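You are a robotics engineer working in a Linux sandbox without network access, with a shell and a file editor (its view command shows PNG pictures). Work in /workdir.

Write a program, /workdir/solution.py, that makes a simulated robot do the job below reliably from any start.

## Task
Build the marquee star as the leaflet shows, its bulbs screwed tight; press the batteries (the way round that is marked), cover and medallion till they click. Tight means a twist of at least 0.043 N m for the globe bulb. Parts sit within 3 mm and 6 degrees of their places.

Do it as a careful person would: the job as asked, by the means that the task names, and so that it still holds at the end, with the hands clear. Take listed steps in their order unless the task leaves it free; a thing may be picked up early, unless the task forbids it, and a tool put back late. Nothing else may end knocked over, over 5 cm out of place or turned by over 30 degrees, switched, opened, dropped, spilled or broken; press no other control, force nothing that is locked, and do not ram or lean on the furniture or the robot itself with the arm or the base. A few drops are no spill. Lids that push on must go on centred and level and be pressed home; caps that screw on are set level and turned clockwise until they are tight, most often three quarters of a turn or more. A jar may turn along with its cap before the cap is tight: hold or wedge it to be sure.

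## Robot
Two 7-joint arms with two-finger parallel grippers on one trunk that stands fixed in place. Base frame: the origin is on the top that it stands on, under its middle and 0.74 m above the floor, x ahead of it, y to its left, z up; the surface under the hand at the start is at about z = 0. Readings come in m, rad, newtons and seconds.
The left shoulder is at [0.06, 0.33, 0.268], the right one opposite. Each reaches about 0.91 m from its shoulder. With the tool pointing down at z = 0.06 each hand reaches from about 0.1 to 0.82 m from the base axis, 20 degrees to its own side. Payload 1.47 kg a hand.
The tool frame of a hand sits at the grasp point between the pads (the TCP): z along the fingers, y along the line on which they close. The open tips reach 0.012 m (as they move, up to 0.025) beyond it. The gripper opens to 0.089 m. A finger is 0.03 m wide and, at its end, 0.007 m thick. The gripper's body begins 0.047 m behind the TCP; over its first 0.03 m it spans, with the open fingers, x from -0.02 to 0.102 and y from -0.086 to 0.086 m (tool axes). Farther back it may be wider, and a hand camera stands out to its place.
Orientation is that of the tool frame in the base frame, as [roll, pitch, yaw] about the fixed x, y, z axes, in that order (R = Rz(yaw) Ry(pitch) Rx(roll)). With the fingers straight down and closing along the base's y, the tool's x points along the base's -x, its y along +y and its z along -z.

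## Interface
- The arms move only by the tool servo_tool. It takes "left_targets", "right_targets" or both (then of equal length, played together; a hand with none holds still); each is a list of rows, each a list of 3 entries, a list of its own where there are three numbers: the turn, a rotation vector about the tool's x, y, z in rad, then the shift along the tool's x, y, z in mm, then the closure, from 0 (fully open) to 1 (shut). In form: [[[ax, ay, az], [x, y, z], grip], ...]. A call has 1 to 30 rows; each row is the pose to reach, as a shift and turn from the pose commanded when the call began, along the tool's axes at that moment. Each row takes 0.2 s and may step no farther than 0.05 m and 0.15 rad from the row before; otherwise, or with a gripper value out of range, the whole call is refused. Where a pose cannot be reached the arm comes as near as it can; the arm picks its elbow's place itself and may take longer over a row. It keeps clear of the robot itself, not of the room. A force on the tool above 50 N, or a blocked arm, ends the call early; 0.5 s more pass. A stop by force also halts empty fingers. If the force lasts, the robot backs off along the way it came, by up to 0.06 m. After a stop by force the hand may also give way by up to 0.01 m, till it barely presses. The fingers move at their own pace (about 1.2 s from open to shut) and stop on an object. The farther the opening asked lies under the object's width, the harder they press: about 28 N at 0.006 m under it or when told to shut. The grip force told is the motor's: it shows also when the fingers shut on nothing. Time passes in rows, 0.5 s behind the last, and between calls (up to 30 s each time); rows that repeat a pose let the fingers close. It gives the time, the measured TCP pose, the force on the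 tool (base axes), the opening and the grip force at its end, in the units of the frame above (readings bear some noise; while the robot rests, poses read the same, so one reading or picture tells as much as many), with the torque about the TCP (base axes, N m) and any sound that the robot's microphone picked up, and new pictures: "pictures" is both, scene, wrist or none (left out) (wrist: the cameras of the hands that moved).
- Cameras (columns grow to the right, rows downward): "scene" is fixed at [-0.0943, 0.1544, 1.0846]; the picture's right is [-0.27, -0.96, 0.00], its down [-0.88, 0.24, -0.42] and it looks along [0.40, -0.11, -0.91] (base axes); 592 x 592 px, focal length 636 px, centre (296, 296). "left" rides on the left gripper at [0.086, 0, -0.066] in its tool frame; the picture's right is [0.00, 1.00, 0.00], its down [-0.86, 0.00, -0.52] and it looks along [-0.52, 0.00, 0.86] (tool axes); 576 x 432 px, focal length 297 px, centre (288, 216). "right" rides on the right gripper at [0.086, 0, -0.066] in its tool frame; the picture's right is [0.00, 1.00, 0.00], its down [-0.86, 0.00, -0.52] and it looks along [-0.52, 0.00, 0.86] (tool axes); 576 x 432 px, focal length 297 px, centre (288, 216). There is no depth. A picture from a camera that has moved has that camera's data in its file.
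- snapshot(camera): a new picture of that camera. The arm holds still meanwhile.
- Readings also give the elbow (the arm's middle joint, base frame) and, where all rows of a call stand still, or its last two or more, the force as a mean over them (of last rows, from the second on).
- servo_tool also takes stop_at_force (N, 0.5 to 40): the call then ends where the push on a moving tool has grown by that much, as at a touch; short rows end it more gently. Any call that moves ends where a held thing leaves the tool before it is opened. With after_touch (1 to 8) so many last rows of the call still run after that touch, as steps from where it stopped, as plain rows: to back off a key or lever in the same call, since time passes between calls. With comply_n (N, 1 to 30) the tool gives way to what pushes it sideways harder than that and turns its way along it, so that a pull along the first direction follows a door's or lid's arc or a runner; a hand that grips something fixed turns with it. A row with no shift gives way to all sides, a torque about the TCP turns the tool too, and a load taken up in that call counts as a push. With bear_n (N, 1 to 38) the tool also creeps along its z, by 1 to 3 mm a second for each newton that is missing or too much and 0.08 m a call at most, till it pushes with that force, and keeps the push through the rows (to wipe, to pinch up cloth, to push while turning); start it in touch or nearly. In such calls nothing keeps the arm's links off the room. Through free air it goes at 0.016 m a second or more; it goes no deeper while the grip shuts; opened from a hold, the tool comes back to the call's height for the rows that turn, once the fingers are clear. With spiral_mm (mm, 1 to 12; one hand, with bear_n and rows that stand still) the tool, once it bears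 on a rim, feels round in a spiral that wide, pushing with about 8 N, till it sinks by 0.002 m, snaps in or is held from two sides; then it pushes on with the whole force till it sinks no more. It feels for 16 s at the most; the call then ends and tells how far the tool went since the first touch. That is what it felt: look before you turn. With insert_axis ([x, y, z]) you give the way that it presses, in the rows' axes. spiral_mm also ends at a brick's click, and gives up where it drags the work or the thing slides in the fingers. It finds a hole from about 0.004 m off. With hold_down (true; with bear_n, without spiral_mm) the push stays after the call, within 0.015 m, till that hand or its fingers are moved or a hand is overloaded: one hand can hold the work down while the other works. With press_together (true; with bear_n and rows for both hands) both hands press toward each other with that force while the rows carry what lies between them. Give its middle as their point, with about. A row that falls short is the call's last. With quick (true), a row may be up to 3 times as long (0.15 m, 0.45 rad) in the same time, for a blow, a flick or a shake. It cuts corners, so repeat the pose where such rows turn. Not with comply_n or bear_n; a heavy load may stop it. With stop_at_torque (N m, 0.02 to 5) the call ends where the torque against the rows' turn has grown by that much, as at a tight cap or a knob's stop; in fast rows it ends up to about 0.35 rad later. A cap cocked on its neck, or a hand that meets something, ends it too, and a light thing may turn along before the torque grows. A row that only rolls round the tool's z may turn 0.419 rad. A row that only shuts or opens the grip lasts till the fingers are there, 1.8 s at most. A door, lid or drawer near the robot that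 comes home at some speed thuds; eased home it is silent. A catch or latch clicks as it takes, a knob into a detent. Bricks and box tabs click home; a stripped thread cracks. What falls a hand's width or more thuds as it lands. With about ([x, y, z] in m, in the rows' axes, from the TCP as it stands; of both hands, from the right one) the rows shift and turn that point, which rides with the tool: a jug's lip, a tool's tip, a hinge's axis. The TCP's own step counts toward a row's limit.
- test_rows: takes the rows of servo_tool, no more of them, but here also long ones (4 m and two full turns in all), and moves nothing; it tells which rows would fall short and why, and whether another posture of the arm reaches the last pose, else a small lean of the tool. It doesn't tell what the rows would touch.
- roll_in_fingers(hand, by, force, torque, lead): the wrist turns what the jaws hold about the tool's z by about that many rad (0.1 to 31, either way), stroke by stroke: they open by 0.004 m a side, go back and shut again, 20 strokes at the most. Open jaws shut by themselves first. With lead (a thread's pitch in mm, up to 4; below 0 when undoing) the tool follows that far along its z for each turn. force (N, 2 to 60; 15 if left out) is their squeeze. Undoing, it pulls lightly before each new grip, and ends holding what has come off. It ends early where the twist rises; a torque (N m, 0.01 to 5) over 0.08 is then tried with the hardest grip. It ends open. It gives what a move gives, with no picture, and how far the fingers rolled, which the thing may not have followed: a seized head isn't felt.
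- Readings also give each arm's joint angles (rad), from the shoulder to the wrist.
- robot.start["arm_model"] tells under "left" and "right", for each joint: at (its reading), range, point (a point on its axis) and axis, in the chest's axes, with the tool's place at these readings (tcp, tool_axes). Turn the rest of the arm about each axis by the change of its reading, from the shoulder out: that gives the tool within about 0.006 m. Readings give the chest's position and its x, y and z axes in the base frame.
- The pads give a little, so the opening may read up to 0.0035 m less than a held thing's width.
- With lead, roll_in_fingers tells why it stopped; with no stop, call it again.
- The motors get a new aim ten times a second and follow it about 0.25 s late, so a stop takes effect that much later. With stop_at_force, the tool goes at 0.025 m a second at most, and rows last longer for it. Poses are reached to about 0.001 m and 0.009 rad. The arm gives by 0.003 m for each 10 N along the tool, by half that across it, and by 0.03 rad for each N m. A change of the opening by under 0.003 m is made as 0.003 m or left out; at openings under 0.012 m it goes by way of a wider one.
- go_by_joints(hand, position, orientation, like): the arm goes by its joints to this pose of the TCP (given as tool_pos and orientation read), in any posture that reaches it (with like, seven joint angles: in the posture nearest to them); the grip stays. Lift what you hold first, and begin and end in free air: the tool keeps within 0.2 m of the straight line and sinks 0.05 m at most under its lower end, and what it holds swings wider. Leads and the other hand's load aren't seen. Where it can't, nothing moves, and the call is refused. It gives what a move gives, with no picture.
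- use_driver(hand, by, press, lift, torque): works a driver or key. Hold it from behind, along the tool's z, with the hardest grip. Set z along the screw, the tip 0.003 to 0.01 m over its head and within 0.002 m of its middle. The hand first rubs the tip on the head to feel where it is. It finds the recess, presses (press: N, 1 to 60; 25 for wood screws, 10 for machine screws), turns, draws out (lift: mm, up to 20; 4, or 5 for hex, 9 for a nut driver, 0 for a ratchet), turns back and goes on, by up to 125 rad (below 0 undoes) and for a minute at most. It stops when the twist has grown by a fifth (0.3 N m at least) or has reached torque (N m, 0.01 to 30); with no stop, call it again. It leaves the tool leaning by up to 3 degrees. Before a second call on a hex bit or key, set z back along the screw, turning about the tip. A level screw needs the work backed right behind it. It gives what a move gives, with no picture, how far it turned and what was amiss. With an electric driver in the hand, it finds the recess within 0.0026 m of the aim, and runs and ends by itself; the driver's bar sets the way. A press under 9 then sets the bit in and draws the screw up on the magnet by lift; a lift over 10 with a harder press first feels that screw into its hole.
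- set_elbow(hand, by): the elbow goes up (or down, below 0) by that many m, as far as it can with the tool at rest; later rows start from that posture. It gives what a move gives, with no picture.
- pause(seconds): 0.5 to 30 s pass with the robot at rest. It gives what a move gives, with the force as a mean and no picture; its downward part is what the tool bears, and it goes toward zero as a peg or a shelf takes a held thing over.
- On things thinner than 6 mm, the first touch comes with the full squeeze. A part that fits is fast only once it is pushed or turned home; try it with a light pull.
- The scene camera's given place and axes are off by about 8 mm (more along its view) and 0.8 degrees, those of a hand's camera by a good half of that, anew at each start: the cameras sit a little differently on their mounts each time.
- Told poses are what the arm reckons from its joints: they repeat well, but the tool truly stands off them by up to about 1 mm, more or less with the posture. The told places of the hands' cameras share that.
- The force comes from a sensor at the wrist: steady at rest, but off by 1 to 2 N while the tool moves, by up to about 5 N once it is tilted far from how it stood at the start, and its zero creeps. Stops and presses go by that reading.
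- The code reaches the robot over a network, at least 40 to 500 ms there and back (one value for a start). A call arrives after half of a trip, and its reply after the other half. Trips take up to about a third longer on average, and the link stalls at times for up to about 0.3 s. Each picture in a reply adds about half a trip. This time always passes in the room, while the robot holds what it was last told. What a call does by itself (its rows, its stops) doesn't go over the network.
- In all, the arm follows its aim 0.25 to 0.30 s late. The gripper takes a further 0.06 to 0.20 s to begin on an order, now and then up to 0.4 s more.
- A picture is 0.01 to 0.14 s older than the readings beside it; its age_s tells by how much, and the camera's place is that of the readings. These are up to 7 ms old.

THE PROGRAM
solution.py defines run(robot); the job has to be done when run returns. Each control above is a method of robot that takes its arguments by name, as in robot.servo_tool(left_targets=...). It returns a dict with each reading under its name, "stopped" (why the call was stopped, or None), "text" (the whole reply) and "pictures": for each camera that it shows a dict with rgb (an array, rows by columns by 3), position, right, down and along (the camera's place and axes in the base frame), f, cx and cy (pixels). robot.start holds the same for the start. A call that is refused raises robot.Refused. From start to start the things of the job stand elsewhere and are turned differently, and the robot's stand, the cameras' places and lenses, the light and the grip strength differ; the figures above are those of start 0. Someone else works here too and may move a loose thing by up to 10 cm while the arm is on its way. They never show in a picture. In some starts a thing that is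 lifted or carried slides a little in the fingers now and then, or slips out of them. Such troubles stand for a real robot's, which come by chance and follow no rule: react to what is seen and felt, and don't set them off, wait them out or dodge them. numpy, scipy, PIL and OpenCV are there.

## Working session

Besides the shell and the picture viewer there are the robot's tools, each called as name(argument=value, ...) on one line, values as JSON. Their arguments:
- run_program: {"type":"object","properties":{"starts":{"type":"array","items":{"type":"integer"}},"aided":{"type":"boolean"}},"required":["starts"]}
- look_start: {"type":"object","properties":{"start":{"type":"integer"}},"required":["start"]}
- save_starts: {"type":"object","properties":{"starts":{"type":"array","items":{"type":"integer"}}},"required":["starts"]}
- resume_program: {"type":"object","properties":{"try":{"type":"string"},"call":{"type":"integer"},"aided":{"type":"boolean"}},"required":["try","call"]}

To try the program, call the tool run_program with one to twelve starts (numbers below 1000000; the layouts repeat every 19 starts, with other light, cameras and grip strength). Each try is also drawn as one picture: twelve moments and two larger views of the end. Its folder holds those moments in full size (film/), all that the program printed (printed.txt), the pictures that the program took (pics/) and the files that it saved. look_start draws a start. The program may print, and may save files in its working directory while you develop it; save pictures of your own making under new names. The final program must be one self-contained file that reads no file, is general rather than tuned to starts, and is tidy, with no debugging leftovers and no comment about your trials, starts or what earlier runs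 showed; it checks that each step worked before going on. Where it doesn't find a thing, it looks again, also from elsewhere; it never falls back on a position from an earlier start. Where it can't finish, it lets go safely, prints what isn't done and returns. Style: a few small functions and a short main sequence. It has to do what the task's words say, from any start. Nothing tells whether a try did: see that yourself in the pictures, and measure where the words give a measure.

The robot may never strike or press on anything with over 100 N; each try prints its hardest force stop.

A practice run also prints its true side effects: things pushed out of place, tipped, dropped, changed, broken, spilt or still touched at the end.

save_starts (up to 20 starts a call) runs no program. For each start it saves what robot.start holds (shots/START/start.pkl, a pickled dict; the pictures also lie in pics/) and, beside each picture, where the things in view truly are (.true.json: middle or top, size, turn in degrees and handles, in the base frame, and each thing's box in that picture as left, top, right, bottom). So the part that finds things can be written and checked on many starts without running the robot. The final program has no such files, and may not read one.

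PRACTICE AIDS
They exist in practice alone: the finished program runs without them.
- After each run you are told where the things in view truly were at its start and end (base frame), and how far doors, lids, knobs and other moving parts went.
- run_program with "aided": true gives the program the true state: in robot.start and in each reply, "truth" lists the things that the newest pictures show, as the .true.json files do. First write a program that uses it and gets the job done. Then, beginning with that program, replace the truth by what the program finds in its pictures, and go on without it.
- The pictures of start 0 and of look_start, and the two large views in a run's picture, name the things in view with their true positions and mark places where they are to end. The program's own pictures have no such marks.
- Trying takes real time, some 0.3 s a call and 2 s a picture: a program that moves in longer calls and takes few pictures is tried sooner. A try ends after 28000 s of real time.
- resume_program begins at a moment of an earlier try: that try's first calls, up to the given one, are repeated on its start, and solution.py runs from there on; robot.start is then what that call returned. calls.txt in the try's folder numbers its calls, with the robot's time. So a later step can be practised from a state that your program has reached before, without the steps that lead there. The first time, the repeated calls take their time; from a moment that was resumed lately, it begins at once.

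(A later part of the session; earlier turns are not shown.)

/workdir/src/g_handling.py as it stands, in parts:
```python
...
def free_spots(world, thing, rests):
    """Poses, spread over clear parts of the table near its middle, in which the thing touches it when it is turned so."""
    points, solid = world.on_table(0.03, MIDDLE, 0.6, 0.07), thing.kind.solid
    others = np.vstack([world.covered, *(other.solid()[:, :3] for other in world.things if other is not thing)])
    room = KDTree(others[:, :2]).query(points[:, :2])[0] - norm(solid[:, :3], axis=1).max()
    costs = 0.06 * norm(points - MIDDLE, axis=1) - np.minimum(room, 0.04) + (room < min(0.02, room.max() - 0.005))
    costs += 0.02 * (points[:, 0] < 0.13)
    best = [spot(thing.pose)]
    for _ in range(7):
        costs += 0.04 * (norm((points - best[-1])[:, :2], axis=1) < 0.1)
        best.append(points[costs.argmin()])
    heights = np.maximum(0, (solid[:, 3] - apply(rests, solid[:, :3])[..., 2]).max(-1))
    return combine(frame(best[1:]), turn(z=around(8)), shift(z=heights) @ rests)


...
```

```bash
cd /workdir && cat src/a_geometry.py src/b_arm.py src/e_plan.py
```

```text
"""Builds the marquee star: batteries, cover, face, five bulbs, medallion.

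Lengths are in metres and angles in radians. A pose is a 4 x 4 matrix; most functions take stacks of them.
"""
from contextlib import suppress
from dataclasses import dataclass, field, replace
from itertools import islice, product

import cv2
import numpy as np
from numpy.linalg import inv, norm
from scipy import ndimage
from scipy.spatial import ConvexHull, KDTree
from scipy.spatial.distance import cdist
from scipy.spatial.transform import Rotation


class Setback(Exception):
    """A step did not work out; it may be tried again."""


# ---------------------------------------------------------------- geometry

def vectors(x=0.0, y=0.0, z=0.0):
    return np.stack(np.broadcast_arrays(x, y, z), -1).astype(float)


def frame(position=(0, 0, 0), rotvec=(0, 0, 0)):
    position, rotvec = np.broadcast_arrays(np.asarray(position, float), np.asarray(rotvec, float))
    pose = np.zeros(position.shape[:-1] + (4, 4))
    pose[..., :3, :3] = Rotation.from_rotvec(np.array(rotvec).reshape(-1, 3)).as_matrix().reshape(pose[..., :3, :3].shape)
    pose[..., :3, 3] = position
    pose[..., 3, 3] = 1
    return pose


def shift(x=0.0, y=0.0, z=0.0):
    return frame(vectors(x, y, z))


def turn(x=0.0, y=0.0, z=0.0):
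    return frame(rotvec=vectors(x, y, z))


def spot(pose):
    return pose[..., :3, 3]


def rotvec(pose):
    return Rotation.from_matrix(pose[..., :3, :3]).as_rotvec()


def heading(pose):
    return np.arctan2(pose[..., 1, 0], pose[..., 0, 0])


def slant(pose):
    """How far the pose's z is from pointing straight down."""
    return np.arccos(np.clip(-pose[..., 2, 2], -1, 1))


def apply(pose, points):
    return points @ np.swapaxes(pose[..., :3, :3], -1, -2) + pose[..., None, :3, 3]


def combine(*stacks):
    """Every product of one pose from each stack."""
    poses = np.eye(4)[None]
    for stack in stacks:
        poses = (poses[:, None] @ np.reshape(stack, (-1, 4, 4))).reshape(-1, 4, 4)
    return poses


def between(start, goal, count):
    """Poses at even steps on the straight way to the goal."""
    step, parts = inv(start) @ goal, np.arange(1, count + 1)[:, None] / count
    return start @ frame(parts * spot(step), parts * rotvec(step))


def apart(pose, others, lever=0.03):
    """The distance between poses, with a turn counted at the end of a lever."""
    step = inv(pose) @ others
    return np.hypot(norm(spot(step), axis=-1), lever * norm(rotvec(step), axis=-1))


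def unit(vector):
    return vector / np.maximum(norm(vector, axis=-1, keepdims=True), 1e-12)


def aimed(pose, direction):
    """The pose, turned the shortest way until its z has that direction."""
    local = direction @ pose[:3, :3]
    return pose @ frame(rotvec=unit(np.cross((0, 0, 1), local)) * np.arccos(np.clip(local[2], -1, 1)))


def level(pose, height):
    return shift(*spot(pose)[:2], height) @ turn(z=heading(pose))


def around(count):
    return np.arange(count) * 2 * np.pi / count


def ring(radius, z, count=24):
    return vectors(radius * np.cos(around(count)), radius * np.sin(around(count)), z)


def star(outer, inner, z):
    return ring(np.array([outer, inner] * 5), z, 10)


def rectangle(half_x, half_y, z):
    return vectors(half_x * np.array([1, -1, -1, 1]), half_y * np.array([1, 1, -1, -1]), z)


def grid(x, y, z):
    return vectors(*np.meshgrid(x, y, z)).reshape(-1, 3)


def sheet(half_x, half_y, z, step=0.006):
    return grid(*(np.linspace(-half, half, int(2 * half / step) + 2) for half in (half_x, half_y)), z)


def sides(corners, step):
    """Points along a closed polygon, and its direction at each."""
    points, directions = [], []
    for start, end in zip(corners, np.roll(corners, -1, 0)):
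        count = max(1, round(norm(end - start) / step))
        points.append(start + np.outer((np.arange(count) + 0.5) / count, end - start))
        directions.append(np.tile(unit(end - start), (count, 1)))
    return np.vstack(points), np.vstack(directions)


def spheres(points, radius=0.0):
    return np.c_[points, np.broadcast_to(radius, len(points))]


# ---------------------------------------------------------------- the robot

FULL_OPENING = 0.0887
DOWN = turn(y=np.pi)
CAMERA = frame((0.086, 0, -0.066), (0, -0.541, 0))
PARKED = np.array([0.45, 0.0, 0, 0.8, 0, 1.2, 0])
IN_FRONT = np.array([0.3, -0.2, 0, 2.0, 0, 1.35, 0])
LINK_RADII = np.array([.06, .06, .06, .06, .065, .065, .065, .07, .065, .06, .06, .06, .052, .055, .05, .06, .06])
UPPER_ARM = 6     # so many of these belong to the shoulder and the upper arm
POST = np.vstack([spheres(np.vstack([ring(0.035, 0.02, 12), ring(0.02, 0.065, 8)]) - (0.01, 0, 0), 0.025),
                  spheres(sheet(0.097, 0.02, 0.098, 0.01) - (0.028, 0, 0), 0.009),
                  spheres(np.linspace((-0.015, 0, 0.12), (-0.17, 0, 0.85), 26), 0.035)])


def fingertip(opening):
    """How far the fingertips reach beyond the TCP; the fingers swing on a parallelogram."""
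    return np.sqrt(0.055 ** 2 - (opening / 2 - 0.0089) ** 2) - 0.0297


def hand_boxes(opening):
    """The hand as boxes (lowest corner, highest corner) on its +y side; it is symmetric."""
    tip, pad = fingertip(opening), opening / 2
    return np.array([[(-.016, pad, tip - .02), (.016, pad + .008, tip)],
                     [(-.016, pad, tip - .036), (.016, pad + .014, tip - .02)],
                     [(-.018, pad, tip - .049), (.018, pad + .025, tip - .036)],
                     [(-.02, pad, tip - .1), (.02, pad + .04, tip - .049)],
                     [(-.03, -.055, -.077), (.04, .055, -.047)],
                     [(-.045, -.06, -.15), (.045, .06, -.077)],
                     [(0, -.025, -.105), (.105, .025, -.047)]])


def corners(boxes):
    both = np.concatenate([boxes, boxes * (1, -1, 1)])
    return np.array([grid(*box.T) for box in both])


class Chain:
    """Kinematics of one arm."""

    def __init__(self, model, chest):
        self.zero = np.array(model["at"])
        self.limits = np.array(model["range"])
        self.points = apply(chest, np.array(model["point"]))
        self.axes = unit(np.array(model["axis"])) @ chest[:3, :3].T
        self.crosses = np.cross(np.eye(3), self.axes[:, None])
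        self.tool = chest @ frame(model["tcp"], Rotation.from_matrix(np.array(model["tool_axes"]).T).as_rotvec())
        self.shoulder, self.roll_sense = self.points[0], np.sign(self.axes[6] @ self.tool[:3, 2])

    def forward(self, joints):
        """Tool poses, and a point on and the axis of each joint."""
        angles, poses = (joints - self.zero)[..., None, None], np.tile(np.eye(4), (len(joints), 7, 1, 1))
        bends = np.sin(angles) * self.crosses + (1 - np.cos(angles)) * (self.crosses @ self.crosses)
        poses[..., :3, :3] += bends
        poses[..., :3, 3:] = -bends @ self.points[..., None]
        for index in range(1, 7):
            poses[:, index] = poses[:, index - 1] @ poses[:, index]
        points, axes = ((poses[..., :3, :3] @ rays[..., None])[..., 0] for rays in (self.points, self.axes))
        return poses[:, 6] @ self.tool, points + spot(poses), axes

    def solve(self, poses, seeds):
        """Joint angles near the seeds, and whether they reach the poses."""
        joints, low, high = seeds.copy(), self.limits[:, 0] + 0.06, self.limits[:, 1] - 0.06
        low[3], high[3] = 0.55, 3.07
        for damping in np.geomspace(3e-3, 1e-5, 22):
            tool, points, axes = self.forward(joints)
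            error = np.c_[spot(poses) - spot(tool), 0.3 * (poses[:, :3, 2] - tool[:, :3, 2])]
            if abs(error).max(initial=0) < 1e-5:
                break
            jacobian = np.concatenate([np.cross(axes, spot(tool)[:, None] - points),
                                       0.3 * np.cross(axes, tool[:, None, :3, 2])], -1)
            square = jacobian.transpose(0, 2, 1) @ jacobian + damping * np.eye(6)
            step = (jacobian @ np.linalg.solve(square, error[..., None]))[..., 0]
            joints = np.clip(joints + step / np.maximum(1, abs(step).max(1, keepdims=True) / 0.5), low, high)
        roll = heading(inv(tool) @ poses) * self.roll_sense
        joints[:, 6] = (joints[:, 6] + roll + np.pi) % (2 * np.pi) - np.pi
        return joints, (norm(error, axis=1) < 1e-3) & (abs(joints[:, 6]) < high[6])

    def seeds(self, poses, swivel, flip):
        """First guesses, with the elbow swung aside and the wrist flipped by those angles."""
        wrist = spot(poses @ shift(z=-0.25)) - self.shoulder
        joints = np.tile([swivel, -0.3, -swivel, 2.1, flip, 0.9 * np.cos(flip), 0], (len(poses), 1))
        joints[:, 0] += self.axes[0, 2] * np.arctan2(wrist[:, 1], wrist[:, 0])
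        return joints

    def strain(self, joints):
        """A cost for postures that are near a joint's end, straight at the elbow or the wrist, or low at the elbow."""
        room = np.minimum(joints - self.limits[:, 0], self.limits[:, 1] - joints)
        room[:, 3] = np.minimum(room[:, 3], joints[:, 3] - 0.55)
        room[:, 5] = np.minimum(room[:, 5], np.maximum(0.12, 0.12 + 0.6 * joints[:, 5]))
        drop = 0.3 - (self.forward(joints)[1][:, 3, 2] - self.shoulder[2])
        return (np.maximum(0, 1 - room / 0.4) ** 2).sum(1) + 0.1 * joints[:, 2] ** 2 + 0.06 * joints[:, 4] ** 2 + drop

    def links(self, joints):
        """Centres of the spheres (LINK_RADII) that hold the shoulder's bulge, the links and the elbow's sides."""
        tool, points, axes = self.forward(joints)
        knots = np.stack([points[:, 0], points[:, 3], points[:, 5], spot(tool @ shift(z=-0.25)), points[:, 6]], 1)
        place = np.array([0, .25, .5, .75, 1, 1.2, 1.4, 1.6, 1.8, 2, 3, 4, 3.6])
        line = np.maximum(0, 1 - abs(place[:, None] - np.arange(5))) @ knots
        bulge = line[:, :2] + 0.055 * self.axes[0, 2] * axes[:, 1:2]
        return np.concatenate([bulge, line, points[:, 3:4] + np.array([[-0.075], [0.075]]) * axes[:, 3:4]], 1)


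class Arm:
    """One arm: its commands and its latest readings."""

    def __init__(self, robot, name):
        self.robot, self.name = robot, name
        chest = frame(robot.start["chest position"],
                      Rotation.from_matrix(np.array(robot.start["chest axes"]).T).as_rotvec())
        self.chain = Chain(robot.start["arm_model"][name], chest)
        column = np.linspace(self.chain.shoulder * (1, 1, 0), self.chain.shoulder, 9)
        self.pedestal = np.vstack([spheres(column, 0.055), spheres(ring(0.06, 0, 16) + column[0], 0.012)])
        self.mount, self.doubt = np.eye(4), 0.008
        self.load, self.gripped, self.hold = None, None, None
        self.barred, self.clicked = [], False
        self.read(robot.start)
        self.aim, self.opening = self.pose, self.width

    def read(self, reply):
        self.reply = reply
        self.pose = frame(reply[self.name + "_tool_pos"],
                          Rotation.from_euler("xyz", reply[self.name + "_orientation"]).as_rotvec())
        self.joints = np.array(reply[self.name + "_joint angles"])
        self.width = reply[self.name + "_gripper_width"]
        self.force, self.twist = np.array(reply[self.name + "_wrist_force"]), reply[self.name + "_wrist_torque"][2]
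        self.clicked |= "snap" in str(reply.get("heard"))

    def body(self, joints):
        hand = apply(self.chain.forward(joints[None])[0][0], vectors(z=(-0.13, -0.08, -0.03)))
        return np.vstack([self.pedestal, spheres(self.chain.links(joints[None])[0], LINK_RADII), spheres(hand, 0.1)])

    def rows(self, poses):
        closure = float(np.clip(1 - self.opening / FULL_OPENING, 0, 1))
        return {self.name + "_targets": [[list(rotvec(step)), list(spot(step) * 1000), closure]
                                         for step in inv(self.aim) @ poses]}

    def can_follow(self, poses):
        return "fall short" not in self.robot.test_rows(**self.rows(poses))["text"]

    def is_at(self, poses):
        return apart(self.aim, poses, 0.06) < 0.012

    def shuns(self, poses):
        """Whether the poses are like one that the arm could not get to."""
        return np.any([apart(barred, poses, 0.1) < 0.03 for barred in self.barred], 0)

    def play(self, poses, **options):
        """Plays one row for each pose; returns why the rows were stopped, if they were."""
        self.read(self.robot.servo_tool(**self.rows(poses), **options))
        way = np.vstack([between(start, goal, 10) for start, goal in zip([self.aim, *poses], poses)])
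        if "bear_n" in options:
            way = way @ shift(z=spot(inv(way[-1]) @ self.pose)[2])
        self.aim = way[apart(self.pose, way, 0.1).argmin()] if self.reply["stopped"] else way[-1]
        if apart(self.aim, self.pose, 0.15) > 0.005:
            self.aim = self.pose
        return self.reply["stopped"]

    def move(self, goal, pace=0.025, **options):
        step = inv(self.aim) @ goal
        count = max(norm(spot(step)) / pace, norm(rotvec(step)) / 0.12)
        return self.play(between(self.aim, goal, int(np.clip(np.ceil(count), 1, 30))), **options)

    def reach(self, goal, **options):
        for _ in range(2):
            if self.move(goal, **options):
                break
            if apart(goal, self.pose) < 0.004:
                return
            self.aim = self.pose
        raise Setback(f"the {self.name} hand did not get there: {self.reply['stopped']}")

    def rise(self, height):
        """Goes straight up out of a touch, after which the commanded pose is known only roughly."""
        stopped = self.move(shift(z=height) @ self.aim)
        self.aim = self.pose
        if stopped:
            raise Setback(f"the {self.name} hand is caught: {stopped}")

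    def set_opening(self, opening):
        if opening != self.opening:
            self.opening = opening
            self.play(self.aim[None])

    def swing(self, joints):
        """Goes to the posture by the joints; returns whether the robot found a way."""
        goal = self.chain.forward(joints[None])[0][0]
        try:
            self.read(self.robot.go_by_joints(hand=self.name, position=list(spot(goal)), like=list(joints),
                                              orientation=list(Rotation.from_matrix(goal[:3, :3]).as_euler("xyz"))))
        except self.robot.Refused:
            return False
        self.aim = self.pose if self.reply["stopped"] else goal
        if self.reply["stopped"]:
            raise Setback(f"the {self.name} arm was stopped: {self.reply['stopped']}")
        return True

    def trace(self, joints):
        """Takes the tool in rows along the way to the posture; returns whether that could be done."""
        way = self.chain.forward(np.linspace(self.joints, joints, 181)[1:])[0]
        if not self.can_follow(way[5::6]):
            return False
        if any(self.play(rows, stop_at_force=8) for rows in np.split(way, 6)):
            raise Setback(f"the {self.name} arm was stopped: {self.reply['stopped']}")
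        return True

    def holds(self):
        """Whether the thing that was picked up is still between the fingers."""
        return self.load is not None and self.width > 0.004

    def check_load(self):
        if not self.holds():
            raise Setback(f"the {self.load.kind.name} has left the fingers")


# ---------------------------------------------------------------- keeping clear

def roomy(distances, obstacles):
    """Gaps to obstacles (centre, radius, margin); what lies within a margin counts only in part."""
    gaps = distances - obstacles[:, 3:4]
    return np.maximum(gaps - obstacles[:, 4:], 0.28 * gaps).min(initial=0.03)


def hand_clearance(poses, opening, obstacles, bounds):
    """The gap between the hand at each pose and the obstacles and bounds (planes)."""
    boxes = hand_boxes(opening)
    gaps = (bounds[:, 3] - apply(poses, corners(boxes).reshape(-1, 3)) @ bounds[:, :3].T).min((1, 2), initial=0.03)
    middles, halves = boxes.mean(1), (boxes[:, 1] - boxes[:, 0]) / 2
    for index, back in enumerate(inv(poses)):
        local = apply(back, obstacles[:, :3])
        local[:, 1] = abs(local[:, 1])
        near = (abs(local - (0.03, 0, -0.06)).max(1) - obstacles[:, 3] < 0.14)
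        outside = norm(np.maximum(abs(local[near, None] - middles) - halves, 0), axis=2)
        gaps[index] = min(gaps[index], roomy(outside, obstacles[near]))
    return gaps


def sphere_clearance(centres, radii, obstacles, bounds):
    """The gap between each set of spheres and the obstacles and bounds."""
    gaps = (bounds[:, 3] - centres @ bounds[:, :3].T - np.outer(radii, norm(bounds[:, :3], axis=1))).min((1, 2))
    tall = obstacles[obstacles[:, 2] + obstacles[:, 3] > (centres[..., 2] - radii).min(initial=1) - 0.05]
    return np.minimum(gaps, [roomy(cdist(tall[:, :3], group) - radii, tall) for group in centres])


def link_clearance(arm, joints, obstacles, bounds):
    return sphere_clearance(arm.chain.links(joints)[:, UPPER_ARM:], LINK_RADII[UPPER_ARM:], obstacles, bounds)


def crowding(gaps, least, ample):
    return np.where(gaps < least, np.inf, 2 * np.maximum(0, (ample - gaps) / (ample - least)) ** 2)


def posture_costs(arm, joints, obstacles, bounds):
    return arm.chain.strain(joints) + crowding(link_clearance(arm, joints, obstacles, bounds), 0.005, 0.025)


def postures(world, arm, poses):
    """The cost of the arm's best posture for each tool pose (infinite if there is none), and its joints."""
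    chain, obstacles = arm.chain, world.obstacles(arm, parked=True)
    costs, best = np.full(len(poses), np.inf), np.zeros((len(poses), 7))
    near = norm(spot(poses @ shift(z=-0.247)) - chain.shoulder, axis=1) < 0.73
    for swivel, flip in ((0, 0), (0.7, 0), (-0.7, 0), (1.4, 0), (-1.4, 0), (0.7, 2.5), (-0.7, -2.5)):
        todo = np.flatnonzero(near & (costs > 0.4 + 0.3 * abs(flip)))
        joints, reached = chain.solve(poses[todo], chain.seeds(poses[todo], swivel, flip))
        todo, joints = todo[reached], joints[reached]
        cost = posture_costs(arm, joints, obstacles, world.bounds)
        better = cost < costs[todo]
        costs[todo[better]], best[todo[better]] = cost[better], joints[better]
    return costs, best


def rate(world, arm, poses, opening, ignore=(), approach=None):
    """The cost of working at each tool pose, coming straight from the approach poses."""
    obstacles = world.obstacles(arm, ignore, parked=True)
    costs = np.where((slant(poses) > 1.2) | arm.shuns(poses), np.inf, 0.7 * slant(poses) + 0.6 * slant(poses) ** 2)
    free = np.flatnonzero(np.isfinite(costs))
    costs[free] += crowding(hand_clearance(poses[free], opening, obstacles, world.bounds), 0.001, 0.008)
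    free = np.flatnonzero(np.isfinite(costs))
    strain, joints = postures(world, arm, poses[free])
    costs[free] += strain
    if approach is not None:
        free, joints = free[np.isfinite(strain)], joints[np.isfinite(strain)]
        above, reached = arm.chain.solve(approach[free], joints)
        reached &= abs(above - joints).max(1, initial=0) < 1.0
        costs[free] += np.where(reached, posture_costs(arm, above, obstacles, world.bounds) / 2, np.inf)
        for poses_on_way in (approach[free], (approach[free] + poses[free]) / 2):
            costs[free] += crowding(hand_clearance(poses_on_way, opening, obstacles, world.bounds), 0.001, 0.008)
    return costs


def way_clearance(world, arm, joints):
    """The gap to the surroundings at each of a series of postures, with what the hand holds."""
    tools, obstacles = arm.chain.forward(joints)[0], world.obstacles(arm)
    bounds = np.vstack([world.bounds, (0, 0, -1, -0.035)])
    gaps = np.minimum(link_clearance(arm, joints, obstacles, world.bounds), hand_clearance(tools, arm.width, obstacles, bounds))
    if arm.load:
        solid = arm.load.kind.solid[::1 + len(arm.load.kind.solid) // 120]
        gaps = np.minimum(gaps, sphere_clearance(apply(tools @ arm.hold, solid[:, :3]), solid[:, 3], obstacles, bounds))
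    return gaps


def is_clear(world, arm, route, least):
    """Whether the moves by the joints through these postures keep the least gap, or gain it soon after setting off."""
    way = np.vstack([arm.joints, *(np.linspace(a, b, int(abs(b - a).max() / 0.07) + 3) for a, b in zip(route, route[1:]))])
    for part in (way[::6], way):
        gaps = way_clearance(world, arm, part)
        if (gaps < np.minimum(least, gaps[0] - 0.002 + 0.02 * abs(part - arm.joints).max(1))).any():
            return False
    return True


def plain_routes(arm, ends):
    """Ways through joint space between two postures: the direct one, then ever higher ones."""
    yield ends
    tools = arm.chain.forward(ends)[0]
    for height in (0.04, 0.08, 0.14, 0.22, 0.32):
        raised, _ = arm.chain.solve(shift(z=np.maximum(0, spot(tools)[:, 2].min() + height - spot(tools)[:, 2])) @ tools, ends)
        raised[:, 6] = ends[:, 6]
        yield [ends[0], *raised, ends[1]]
        yield [ends[0], raised[0], [raised[:, 0].mean(), *IN_FRONT[1:6], ends[:, 6].mean()], raised[1], ends[1]]


def detours(world, arm, ends, least):
    """Clear ways through random postures between each end and the open space in front.

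    Only the way out may take several of them, so that the arm does not go into corners that are hard to leave.
    """
    random, ways = world.random, ([[ends[0]]], [[ends[1]]])
    for side in (0, 1) * 80:
        way = ways[side][random.integers(len(ways[side])) * random.integers(2 - side)]
        stop = way[-1] + (IN_FRONT - way[-1]) * random.uniform(-0.2, 1.2, 7).clip(0, 1) + random.normal(0, 0.15, 7)
        stop = stop.clip(*(arm.chain.limits + (0.1, -0.1)).T)
        if is_clear(world, arm, [way[-1], stop], least):
            ways[side].append([*way, stop])
            for other in ways[1 - side][:1] + ways[1 - side][1:][-3:]:
                if is_clear(world, arm, [stop, other[-1]], least):
                    yield np.array([*way, stop, *other[::-1]][::1 - 2 * side])


def clear_routes(world, arm, goal):
    """Ways to the goal posture: first those with ample room, then narrow ones."""
    ends = np.array([arm.joints, goal])
    for least in np.minimum((0.018, 0.005), max(0, way_clearance(world, arm, ends).min() - 0.002)):
        yield from (np.array(route) for route in plain_routes(arm, ends) if is_clear(world, arm, np.array(route), least))
        yield from detours(world, arm, ends, least)


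def legs(arm, start, end):
    """Splits a joint move until the tool stays near the straight line in each piece."""
    path = spot(arm.chain.forward(np.linspace(start, end, 9))[0])
    line = np.linspace(path[0], path[-1], 9)
    if norm(path - line, axis=1).max() < 0.12 and path[:, 2].min() > line[:, 2].min() - 0.03:
        return [end] if abs(end - start).max() > 0.004 else []
    return legs(arm, start, (start + end) / 2) + legs(arm, (start + end) / 2, end)


def go_to_posture(world, arm, goal):
    """Follows a clear route, or ever higher ones where the robot refuses; returns whether the arm got there."""
    for refusals in range(6):
        found = list(islice(clear_routes(world, arm, goal), 2 * refusals + 1))
        if not found:
            return False
        way = [joints for start, end in zip(found[-1], found[-1][1:]) for joints in legs(arm, start, end)]
        if all(arm.swing(joints) or refusals > 2 and arm.trace(joints) for joints in way):
            return True
    return False


def park(world, arm):
    goal = np.append(PARKED[:6], np.clip(arm.joints[6], -2.5, 2.5))
    if abs(arm.body(arm.joints) - arm.body(goal)).max() > 0.025 and not go_to_posture(world, arm, goal):
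        raise Setback(f"can't get the {arm.name} arm out of the way")


def travel(world, arm, pose, working):
    """Takes the tool to the pose, in a posture that gets straight on to the working pose; returns whether it could."""
    costs, joints = postures(world, arm, working[None])
    joints, reached = arm.chain.solve(pose[None], joints)
    if np.isfinite(costs[0]) and reached[0] and not arm.shuns(working):
        park(world, world.other(arm))
        arm.barred.append(working)
        if go_to_posture(world, arm, joints[0]) and arm.can_follow(between(arm.aim, working, 6)):
            arm.barred.pop()
            return True
    return False


def cheapest(costs):
    return np.argsort(costs)[:np.isfinite(costs).sum()]


def travel_to_first(world, arm, poses, order, height=0.0):
    """Takes the tool that high over the first pose, in that order, that it can get to; returns that pose's number."""
    for index in islice(order, 20):
        if travel(world, arm, shift(z=height) @ poses[index], poses[index]):
            return index
    raise Setback(f"the {arm.name} arm can't get there")


def viewpoint(camera, yaw, lean):
    """The tool pose that puts its camera there, looking down and leaning toward the yaw."""
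    return frame(camera) @ turn(z=yaw) @ turn(y=-lean) @ DOWN @ inv(CAMERA)


def vantage(world, arm, target, height, yaw, tilts=(0, 0.3, -0.3, 0.6)):
    """Takes the hand to where it looks at the target from that high, as near to the yaw and upright as it can."""
    yaws = np.array([0, 0.5, -0.5, 1, -1, 2, -2, 3])
    poses = combine(frame(target), turn(z=yaw + yaws), turn(y=tilts), DOWN, shift(z=-height))
    costs = rate(world, arm, poses, FULL_OPENING + 0.02) + np.repeat(abs(yaws), len(tilts))
    travel_to_first(world, arm, poses, cheapest(costs))
```

```bash
cd /workdir && cat tmp/dry.py && cat dev/flip.py && cat dev/hooks.py && cat dev/build.py
```

```text
# kinematic dry run: planning only
exec(open('/workdir/tmp/lay.py').read())
import traceback
class Fake:
    class Refused(Exception): pass
    def __init__(s,start):
        s.start=start; s.state=dict(start); s.ch={n:Arm(s,n).chain for n in('left','right')}; s.n=0; s.width=None; s.turned=0; s.notes=[]
    def put(s,n,T,q,text=''):
        s.n+=1; s.state=dict(s.state); s.state[n+'_tool_pos']=list(spot(T)); s.state[n+'_orientation']=list(Rotation.from_matrix(T[:3,:3]).as_euler('xyz')); s.state[n+'_joint angles']=list(q); s.state['stopped']=None; s.state['text']=text
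        return s.state
    def go_by_joints(s,hand,position,orientation,like): return s.put(hand,frame(position,Rotation.from_euler('xyz',orientation).as_rotvec()),like)
    def test_rows(s,**kw): return {'text':'ok'}
    def servo_tool(s,**kw):
        n='left' if 'left_targets' in kw else 'right'; rows=kw[n+'_targets']
        T0=frame(s.state[n+'_tool_pos'],Rotation.from_euler('xyz',s.state[n+'_orientation']).as_rotvec()); q=np.array([s.state[n+'_joint angles']]); text=''
        T=T0@frame(np.array(rows[-1][1])/1000,rows[-1][0])
        if kw.get('bear_n')==3: s.turned+=rows[-1][0][2]; T=shift(z=-0.00036*rows[-1][0][2])@T
        q,ok=s.ch[n].solve(T[None],q)
        if not ok[0]: s.notes.append('IK?')
        st=s.put(n,T,q[0]); op=0.0887*(1-rows[-1][2]); st[n+'_gripper_width']=s.width if op<0.001 and s.width else op
        st[n+'_wrist_torque']=[0,0,0.2*(s.turned>19.6)]; st['heard']='snap' if kw.get('bear_n',0)>5 else ''
        return st
def wrap(name,before=None,after=None):
    f=globals()[name]
    def g(*a,**k):
        if before: before(*a,**k)
        r=f(*a,**k)
        if after: after(r,*a,**k)
        return r
    globals()[name]=g
World.look=lambda s,arm:None
def recognise(w,th,v): return True
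open_ends=lambda *a:1
def lower(arm,pose):
    arm.move(pose@inv(arm.hold)); arm.load.pose=arm.pose@arm.hold; return 0.0
def note(x): W.robot.notes.append(x)
def _co(w,arm,th,g): w.robot.width=th.kind.width; w.robot.turned=0
wrap('close_on',_co,lambda r,w,arm,th,g:note('%s%s%.0f%s[%.1f+%.1f]'%(th.kind.name[:2].upper(),arm.name[0],np.degrees(slant(g)),'*'*(_op[0]<th.kind.width+.012),*_op[1:])))
_op=[0,0,0]
def _ch(r,w,th,seats,*a):
    if r:
        arm,g,op=r; _op[:]=op,rate(w,arm,g[None],op,[th],approach(g)[None])[0],seat_costs(w,arm,th,seats@inv(th.pose)@g).min()
wrap('choose',None,_ch)
def _rel(arm):
    note('>%.0f'%np.degrees(slant(arm.pose))); th=arm.load
    if th.kind is not BULB and spot(th.pose)[2]<.001: note('@%.0f,%.0f'%tuple(spot(th.pose)[:2]*100))
    if th.kind is BULB and not standing(th): note('@%.0f,%.0f'%tuple(spot(th.pose)[:2]*100))
    if th.kind is BULB and not standing(th) and th.pose[2,2]<0: th.pose=pointing(spot(th.pose)*(1,1,0)+(0,0,.0185),unit(np.append(unit(th.pose[:2,2]),-0.23)))
wrap('release',_rel)
_dt=detours
def detours(*a):
    yield from _dt(*a)
wrap('shift_one',lambda *a:note('SHIFT%.1f'%a[-1])); wrap('turn_back',lambda *a:note('.'))
def _nt(r,w,arm,pose,working):
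    if r: return
    c,q=postures(w,arm,working[None]); q2,ok=arm.chain.solve(pose[None],q)
    x=''
    if np.isfinite(c[0]) and ok[0]:
        best=[0]
        x='%s->%s ends %s best %.1f'%(arm.joints,q2[0],way_clearance(w,arm,np.array([arm.joints,q2[0]]))*1000,best[0]*1000)
    note('NT(%s %s %s)'%(arm.name[0],(spot(pose)*1000).round(),x) if VERB else 'NT%.1f+%.1f'%tuple(_op[1:]))
VERB='-v' in sys.argv
if VERB: sys.argv.remove('-v')
wrap('travel',None,_nt)
wrap('mount',None,lambda r,*a:note('|'))
def _di(r,w,f):
    a=[a for a in w.arms if a.opening==0 and norm(spot(a.pose)-spot(f.pose))<.3]
    note('DRAW%s'%[(x.name[0],round(np.degrees(slant(x.pose)))) for x in a]); f.pose=frame(0.045*unit(MIDDLE-spot(f.pose)))@f.pose
wrap('draw_in',None,_di)
def survey(w,st): pass
def jiggle(w,rng):
    for th in w.things[2:]:
        if th.kind in (HOLDER,REST,BATTERY) or standing(th) or rng.random()<0.4: continue
        for _ in range(50):
            a=rng.uniform(0,6.28); P=shift(*rng.uniform(.03,.1)*np.array([np.cos(a),np.sin(a)]))@th.pose
            if th.kind is BULB: P=pointing(spot(P),apply(turn(z=rng.uniform(0,6.28)),P[None,:3,2])[0])
            S=Thing(th.kind,P).solid(); O=np.vstack([POST,*(a.pedestal for a in w.arms),*(o.solid() for o in w.things if o is not th)]); O=O[O[:,2]<0.11]
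            if (cdist(S[:,:2],O[:,:2])-S[:,3:]-O[:,3]).min()>0.007 and (S[:,:2]@w.table[:,:2].T+w.table[:,2]).max()<-0.02: th.pose=P; break
for arg in sys.argv[1:]:
    n,_,seed=arg.partition(':'); t=time.process_time(); W=w=load(int(n),Fake)
    if seed: jiggle(w,np.random.default_rng(int(seed)))
    if __import__('os').environ.get('UP'):
        rng=np.random.default_rng(int(n))
        for th in w.all(BULB)[:3]:
            if not standing(th): th.pose=pointing(spot(th.pose),unit(np.append(rng.normal(size=2)*0.3,1)))
    if __import__('os').environ.get('POST'):
        rng=np.random.default_rng(int(n)); B=w.all(BULB); th=B[0]
        for b in B[1:]: w.things.remove(b)
        for k in (BATTERY,COVER,FACE):
            w.things=[t for t in w.things if t.kind is not k]
            for s_ in SEATS[k]: w.shell.mount(k,s_)
        for s_ in SEATS[BULB][:4]: w.shell.mount(BULB,s_)
        for _ in range(500):
            P=pointing((rng.uniform(.04,.14),rng.uniform(-.12,.12),.0185),unit(np.append(unit(rng.normal(size=2)),-.23)))
            S=Thing(BULB,P).solid(); O=np.vstack([POST,*(a.pedestal for a in w.arms),*(o.solid() for o in w.things if o is not th)]); O=O[O[:,2]<0.11]
            if (cdist(S[:,:2],O[:,:2])-S[:,3:]-O[:,3]).min()>0.007: th.pose=P; break
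        note(str(show(P)[[0,1,5]].round()))
    E_=__import__('os').environ
    if E_.get('FAR'):
        th=w.all(FACE)[0]; a=np.random.default_rng(int(seed)).uniform(-0.9,0.9); th.pose=shift(.1*np.cos(a),.1*np.sin(a))@load(int(n)).all(FACE)[0].pose; note(str(show(th.pose)[:2].round()))
        for k in (BATTERY,COVER):
            w.things=[t for t in w.things if t.kind is not k]
            for s_ in SEATS[k]: w.shell.mount(k,s_)
    if E_.get('FLIP'):
        k={'c':COVER,'m':MEDALLION}[E_['FLIP'][0]]; rng=np.random.default_rng(int(seed)+100*int(n)); th=w.all(k)[0]; w.handled={k}
        for j in list(SEATS)[:list(SEATS).index(k)]:
            w.things=[t for t in w.things if t.kind is not j]
            for s_ in SEATS[j]: w.shell.mount(j,s_)
        w.things.remove(th); th=Thing(POSTURES[k][int(E_['FLIP'][1])],th.pose); w.things.append(th)
        examine=lambda *a:None
        for _ in range(100):
            P=frame(spot(th.pose)+rng.uniform(0,1)*(spot(w.shell.pose)-spot(th.pose))+(*rng.normal(0,.03,2),0))@turn(z=rng.uniform(0,6.28))
            S=Thing(th.kind,P).solid(); O=np.vstack([POST,*(a.pedestal for a in w.arms),*(o.solid() for o in w.things if o is not th)]); O=O[O[:,2]<0.11]
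            if (cdist(S[:,:2],O[:,:2])-S[:,3:]-O[:,3]).min()>0.007 and norm(spot(P)-spot(w.shell.pose))>.1: th.pose=P; break
        note(str(show(th.pose)[[0,1,5]].round()))
    try:
        for arm in w.arms: arm.move(shift(z=max(0,0.36-spot(arm.pose)[2]))@arm.pose)
        set_upright(w)
        for kind in still_to_do(w)[:1 if E_.get('FAR') or E_.get('FLIP') else 99]: STEPS[kind](w)
        res='OK'
    except Setback as e: res='FAIL %s %s'%(e,[(t.kind.name,show(t.pose).round().tolist()) for t in w.things[-1:]]); 0 and pickle.dump(([(t.kind.name,t.pose) for t in w.things],w.shell.parts and [(k.name,p) for k,p in w.shell.parts]),open('/workdir/tmp/fail_%s.pkl'%arg.replace(':','_'),'wb'))
    except Exception: res='CRASH '+traceback.format_exc()
    import re
    print(arg,res,'%.0fs'%(time.process_time()-t),w.robot.n,re.sub(r'(\. )+',lambda m:'.%d '%(len(m[0])//2),' '.join(w.robot.notes)+' '),flush=True)
# dev only: lays the cover and the medallion in each posture, then lets the program set them upright
for _n in ('tip_over','examine'): _wrap(_n,None,lambda *a,_n=_n:say('==',_n))
_cand=candidates
def candidates(w,v,k,c):
    for m,th in _cand(w,v,k,c):
        if k in POSTURES and k in w.handled: say('   cand',k.name,POSTURES[k].index(th.kind),'%.2f'%m,show(th.pose)[[0,1,2,5]])
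        yield m,th
def _one(w,k): return [t for t in w.things if t.kind.name==k.name][0]
def _run(robot):
    w=World(robot)
    for arm in w.arms: arm.move(shift(z=max(0,0.36-spot(arm.pose)[2]))@arm.pose)
    survey(w,SURVEY)
    for k in (COVER,MEDALLION):
      try:
        P=POSTURES[k]; w.handled={k}
        th=_one(w,k); examine(w,th,k); th=_one(w,k)
        if k is COVER:
            for yaw in around(4):
                if open_ends([inspect(w,th,yaw)],th.pose)>0.015: break
        th.kind=replace(k,tilt=1.1,ways=2 if k is COVER else 12)
        tip_over(w,th,P[1]); say('STATE',k.name,1,show(_one(w,k).pose)); keep=_one(w,k).pose
        look_around(w,SURVEY)
        examine(w,_one(w,k),k); th=_one(w,k); say('FOUND',P.index(th.kind),show(th.pose))
        w.things[w.things.index(th)]=th=Thing(replace(P[1],rest=P[1].rest@inv(P[2].rest),tips=0.005),keep)
        tip_over(w,th,replace(P[2],rest=np.eye(4))); th=_one(w,k); th.kind=P[2]; say('STATE',k.name,2,show(th.pose))
        survey(w,SURVEY); set_upright(w); th=_one(w,k); say('STATE',k.name,P.index(th.kind),show(th.pose))
        examine(w,th,k)
      except Setback as e:
        say('FAILED',e); clear_hands(w); survey(w,SURVEY)
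# dev only: logging
import os as _os, traceback as _tb
_src=open('/workdir/dev/lib.py').read()
exec(open('/workdir/dev/rec.py').read()); exec(_src[_src.index('np.set_print'):]); exec(open('/workdir/dev/replay.py').read())
_log=open('dev.txt','w'); _S={'truth':[],'n':0,'t':0,'pic':0}
def say(*a): print('%3d %4.0f'%(_S['n'],_S['t']),*a,file=_log,flush=True)
_print=print
class Rec2(Recorder):
    def __getattr__(s,name):
        f=Recorder.__getattr__(s,name)
        def call(**kw):
            try: r=f(**kw)
            except s.Refused as e:
                x=''
                if name=='go_by_joints' and 'w' in _S:
                    w=_S['w']; a=w.arms[kw['hand']=='right']; q=np.linspace(a.joints,kw['like'],15); ob=w.obstacles(a); T=a.chain.forward(q)[0]; rb=ob[ob[:,4]>0]*(1,1,1,1,0); th=ob[ob[:,4]==0]; nb=np.array([[0,0,-1,1.]])
                    x='%s load %s room %.0f %.0f self %.0f %.0f q %s -> %s'%(a.name,bool(a.load),1e3*link_clearance(a,q,th,w.bounds).min(),1e3*hand_clearance(T,a.width,th,w.bounds).min(),1e3*link_clearance(a,q,rb,nb).min(),1e3*hand_clearance(T,a.width,rb,nb).min(),a.joints,np.array(kw['like']))
                say('REFUSED',name,x or str(e)[:300]); raise
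            _S['n']=s.n; _S['t']=r.get('time',_S['t'])
            if name=='snapshot': _S['truth']=r.get('truth',[]); _S['pic']=s.n
            elif name=='test_rows':
                if 'short' in r['text']: say('SHORT',r['text'][:160])
            else:
                h=kw.get('hand') or ('left' if 'left_targets' in kw else 'right'); heard=[l for l in r['text'].split('\n') if l.startswith('heard')]
                if r['stopped'] or heard or 'bear_n' in kw and (kw['bear_n']>3 or r[h+'_wrist_torque'][2]>0.07):
                    say('   ',h[0],{k:v for k,v in kw.items() if k.startswith(('stop','bear'))} or name,'z %.1f w %.1f'%(r[h+'_tool_pos'][2]*1000,r[h+'_gripper_width']*1000),'F',*r[h+'_wrist_force'],'Tz',r[h+'_wrist_torque'][2],'q7 %.2f'%r[h+'_joint angles'][6],(r['stopped'] or '').replace('stopped in ','')[:75],*heard)
            return r
        return call
def _wrap(name,after=None,before=None):
    f=globals()[name]
    def g(*a,**k):
        b=before(*a,**k) if before else None
        try: r=f(*a,**k)
        except Setback as e:
            if not getattr(e,'told',0): e.told=1; say('SETBACK in',name,':',e)
            raise
        if after: after(r,b,*a,**k)
        return r
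    globals()[name]=g
_fe=fit_edges
def fit_edges(*a,**k):
    r=_fe(*a,**k); _S['sup']=r[1]; return r
def _pic(tag,view,kind,pose): cv2.imwrite('v%03d_%s.jpg'%(_S['pic'],tag),overlay(view,[(kind,pose)],2))
def _sup(view,kind,pose): return _fe([view],kind,lambda c:[inv(view.camera)@pose],[1],(2,))[1]
def _rec(r,b,w,th,v):
    _pic(th.kind.name,v,th.kind,th.pose); say('  see',th.kind.name,r,'sup %.2f'%_sup(v,th.kind,th.pose),show(th.pose),'moved %.1f'%(1000*apart(b,th.pose)),'err',fmt(err(_S['truth'],th.kind,th.pose)))
_wrap('recognise',_rec,lambda w,th,v:th.pose)
def _mh(r,b,arm,v):
    k=arm.load.kind; _pic('held',v,k,arm.load.pose); d=nudge_of(b,arm.hold)
    say('  hold',k.name,'sup %.2f'%_sup(v,k,arm.load.pose),'change',d,'err',fmt(err(_S['truth'],k,arm.load.pose)))
def nudge_of(a,b): return np.r_[(spot(b)-spot(a))*1000,np.degrees(rotvec(b@inv(a)))]
_wrap('measure_hold',_mh,lambda arm,v:arm.hold)
_wrap('choose',lambda r,b,w,th,s,lim:say('choose','%.1f'%lim,th.kind.name,show(th.pose)[:3],r and (r[0].name,'tilt %.0f'%np.degrees(slant(r[1]))),'%.1fs'%(_tm.process_time()-b)),lambda *a:_tm.process_time())
_wrap('lower',lambda r,b,arm,pose:say('  lower: over seat %.1f'%(r*1000),'off',nudge_of(pose,arm.load.pose),'aim-pose',b),lambda arm,pose:nudge_of(arm.pose,arm.aim))
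_wrap('feel_in',lambda r,b,arm:say('  feel_in sank %.1f'%(r*1000),[l[:150] for l in arm.reply['text'].split('\n') if not l.startswith(('time','left','right','chest'))]))
_wrap('find_room',None,lambda w,v:_S.update(w=w))
_wrap('close_on',lambda r,b,w,arm,th,g:say('  gripped' if r else '  NO GRIP','w %.1f'%(arm.width*1000)))
_wrap('calibrate',lambda r,b,w,arm:say('calibrated',arm.name,'%.2f'%_S['sup'],show(w.shell.pose)))
_wrap('find_parts',lambda r,b,w,v:say('parts',r,'; '.join(t.kind.name+' '+' '.join('%.0f'%x for x in spot(t.pose)*1000) for t in w.things)))
_wrap('travel',lambda r,b,w,a,p,k:r or say('NO TRAVEL',a.name,show(k),len(a.barred)))
_wrap('mount',lambda r,b,w,p,s:say('MOUNTED',p.kind.name))
for _n in ('survey','clear_hands','shift_one','stand_bulb','inspect','put_away',*(f.__name__ for f in STEPS.values())):
    _wrap(_n,None,lambda *a,_n=_n:say('==',_n))
STEPS={k:globals()[f.__name__] for k,f in STEPS.items()}
_run=run
def run(robot):
    r=Rec2(robot)
    try: _run(r)
    except Exception: say('CRASH',_tb.format_exc()); _print('CRASH')
    say('END real %.0f cpu %.0f'%(_tm.time()-r.t0,_tm.process_time()))
ATTEMPTS=3
import glob,sys
s=''.join(open(f).read() for f in sorted(glob.glob('/workdir/src/*.py'))).rstrip()+'\n'
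if len(sys.argv)>1:
    for f in sys.argv[1:]: s+='\n\n'+open(f).read()
open('/workdir/solution.py','w').write(s)
```

```bash
cd /workdir && export OMP_NUM_THREADS=1 OPENBLAS_NUM_THREADS=1 && cat tmp/sub.py && sed -i 's/costs += 0.02 \* (points\[:, 0\] < 0.13)/costs += 0.07 * ((points[:, 0] < 0.13) \& (abs(points[:, 1]) < 0.4))/' src/g_handling.py && grep -n "0.13)" src/g_handling.py && python dev/build.py && (FLIP=c2 timeout 500 python tmp/dry.py 0:1 1:1 2:1 3:1 4:1 5:1 6:1 7:1 8:1 9:1 > tmp/d1.txt 2>&1 & FLIP=c2 timeout 500 python tmp/dry.py 10:1 11:1 12:1 13:1 14:1 15:1 16:1 17:1 18:1 > tmp/d2.txt 2>&1; wait; cat tmp/d1.txt tmp/d2.txt | cut -c1-260)
```

```text
def sub(f,a,b):
    f='/workdir/'+f
    s=open(f).read(); assert s.count(a)==1,(f,s.count(a),a); open(f,'w').write(s.replace(a,b))
def between_(f,a,b,new):
    f='/workdir/'+f
    s=open(f).read(); i=s.index(a); j=s.index(b,i) if b else len(s); open(f,'w').write(s[:i]+new+s[j:])
206:    costs += 0.07 * ((points[:, 0] < 0.13) & (abs(points[:, 1]) < 0.4))
0:1 FAIL no hand can take the cover to its place [('cover', [630.0, -270.0, 0.0, 0.0, 0.0, -45.0])] 4s 19 [304.1  33.1 -19.] COr29[2.1+2.5] >61 @63,-27 SHIFTinf SHIFTinf SHIFTinf 
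1:1 OK 4s 58 [ 237.1 -504.1  167.] COr52[1.4+1.0] >38 @6,-51 COr61[1.8+0.8] >29 @39,3 COl0[0.0+0.1] >0 | 
2:1 OK 5s 52 [190.1 -67.1  91.] COr29[0.5+2.4] >61 @51,-24 COr27[1.3+2.6] >63 @42,-30 COr0[0.0+0.2] >0 | 
3:1 OK 5s 57 [348.1 168.1  22.] COl29[0.8+2.3] >61 @33,30 COl61[1.7+0.7] >29 @45,27 COl0[0.0+0.1] >0 | 
4:1 OK 4s 54 [ 178.1 -163.1 -128.] COl52[1.5+1.0] >38 @39,21 COl61[1.9+0.7] >29 @9,51 COl14[0.9+0.5] >14 | 
5:1 OK 5s 62 [101.1 149.1  29.] COr52[3.3+1.3] >38 @39,45 COl38[1.0+1.8] >52 @15,9 COr0[0.0+0.2] >0 | 
6:1 OK 13s 57 [174.1 239.1 173.] COr52*[1.9+1.3] >38 @51,-30 COr27[0.6+2.5] >63 @24,-21 COl0[0.1+0.0] >0 | 
7:1 OK 5s 55 [145.1  78.1  19.] COr52[1.4+1.2] >38 @57,-18 COr61[1.7+0.7] >29 @15,-15 COl0[0.1+0.1] >0 | 
8:1 OK 5s 60 [  95.1 -108.1  -61.] COl52[2.6+1.0] >38 @9,51 COl38[0.8+1.8] >52 @15,6 COr29[0.6+1.0] >29 | 
9:1 OK 5s 59 [443.1 -55.1  13.] COl29[1.2+2.4] >61 @51,51 COl27[0.6+2.6] >63 @57,39 COl0[0.1+0.0] >0 | 
10:1 OK 4s 56 [ 210.1 -215.1   35.] COl52[1.5+1.0] >38 @9,51 COl38[0.8+1.8] >52 @45,27 COl0[0.0+0.2] >0 | 
11:1 OK 9s 68 [  70.1 -148.1   84.] SHIFTinf COl14[0.8+0.3] >14 @42,39 COl52[1.4+1.0] >38 @0,57 COl61[1.8+0.7] >29 @42,39 COl0[0.0+0.4] >0 | 
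12:1 OK 4s 55 [ 431.1 -250.1  101.] COr52[1.3+1.1] >38 @60,-30 COr27[0.9+2.7] >63 @54,-18 COr0[0.1+0.1] >0 | 
13:1 OK 6s 61 [458.1 -64.1  10.] COl52[1.4+1.1] >38 @36,54 COl38[0.9+1.8] >52 @42,12 COr0[0.1+0.2] >0 | 
14:1 OK 11s 68 [204.1 206.1 -54.] SHIFTinf COr0[1.4+0.0] >0 @45,-27 COr52[1.3+1.0] >38 @48,-30 COr27[0.6+2.5] >63 @18,-12 COl0[0.1+0.0] >0 | 
15:1 OK 13s 71 [125.1 136.1 -72.] SHIFTinf COr0*[1.0+0.0] >0 @39,-24 COr52[1.3+1.1] >38 @48,-24 COl61[1.8+0.8] >29 @9,48 COl29[1.0+0.7] >29 | 
16:1 OK 6s 54 [183.1 123.1 144.] COr52[1.3+1.0] >38 @57,-18 COr38[0.9+1.8] >52 @51,-30 COr0[0.0+0.2] >0 | 
17:1 OK 4s 60 [ 199.1 -124.1   68.] COl52[1.5+1.0] >38 @12,51 COl38[0.8+1.9] >52 @60,54 COl0[0.1+0.0] >0 | 
18:1 OK 3s 59 [269.1 -15.1  41.] COl29[0.6+2.4] IK? >61 @6,51 IK? COl61[1.8+0.8] >29 @54,42 COl0[0.1+0.0] >0 | 
```

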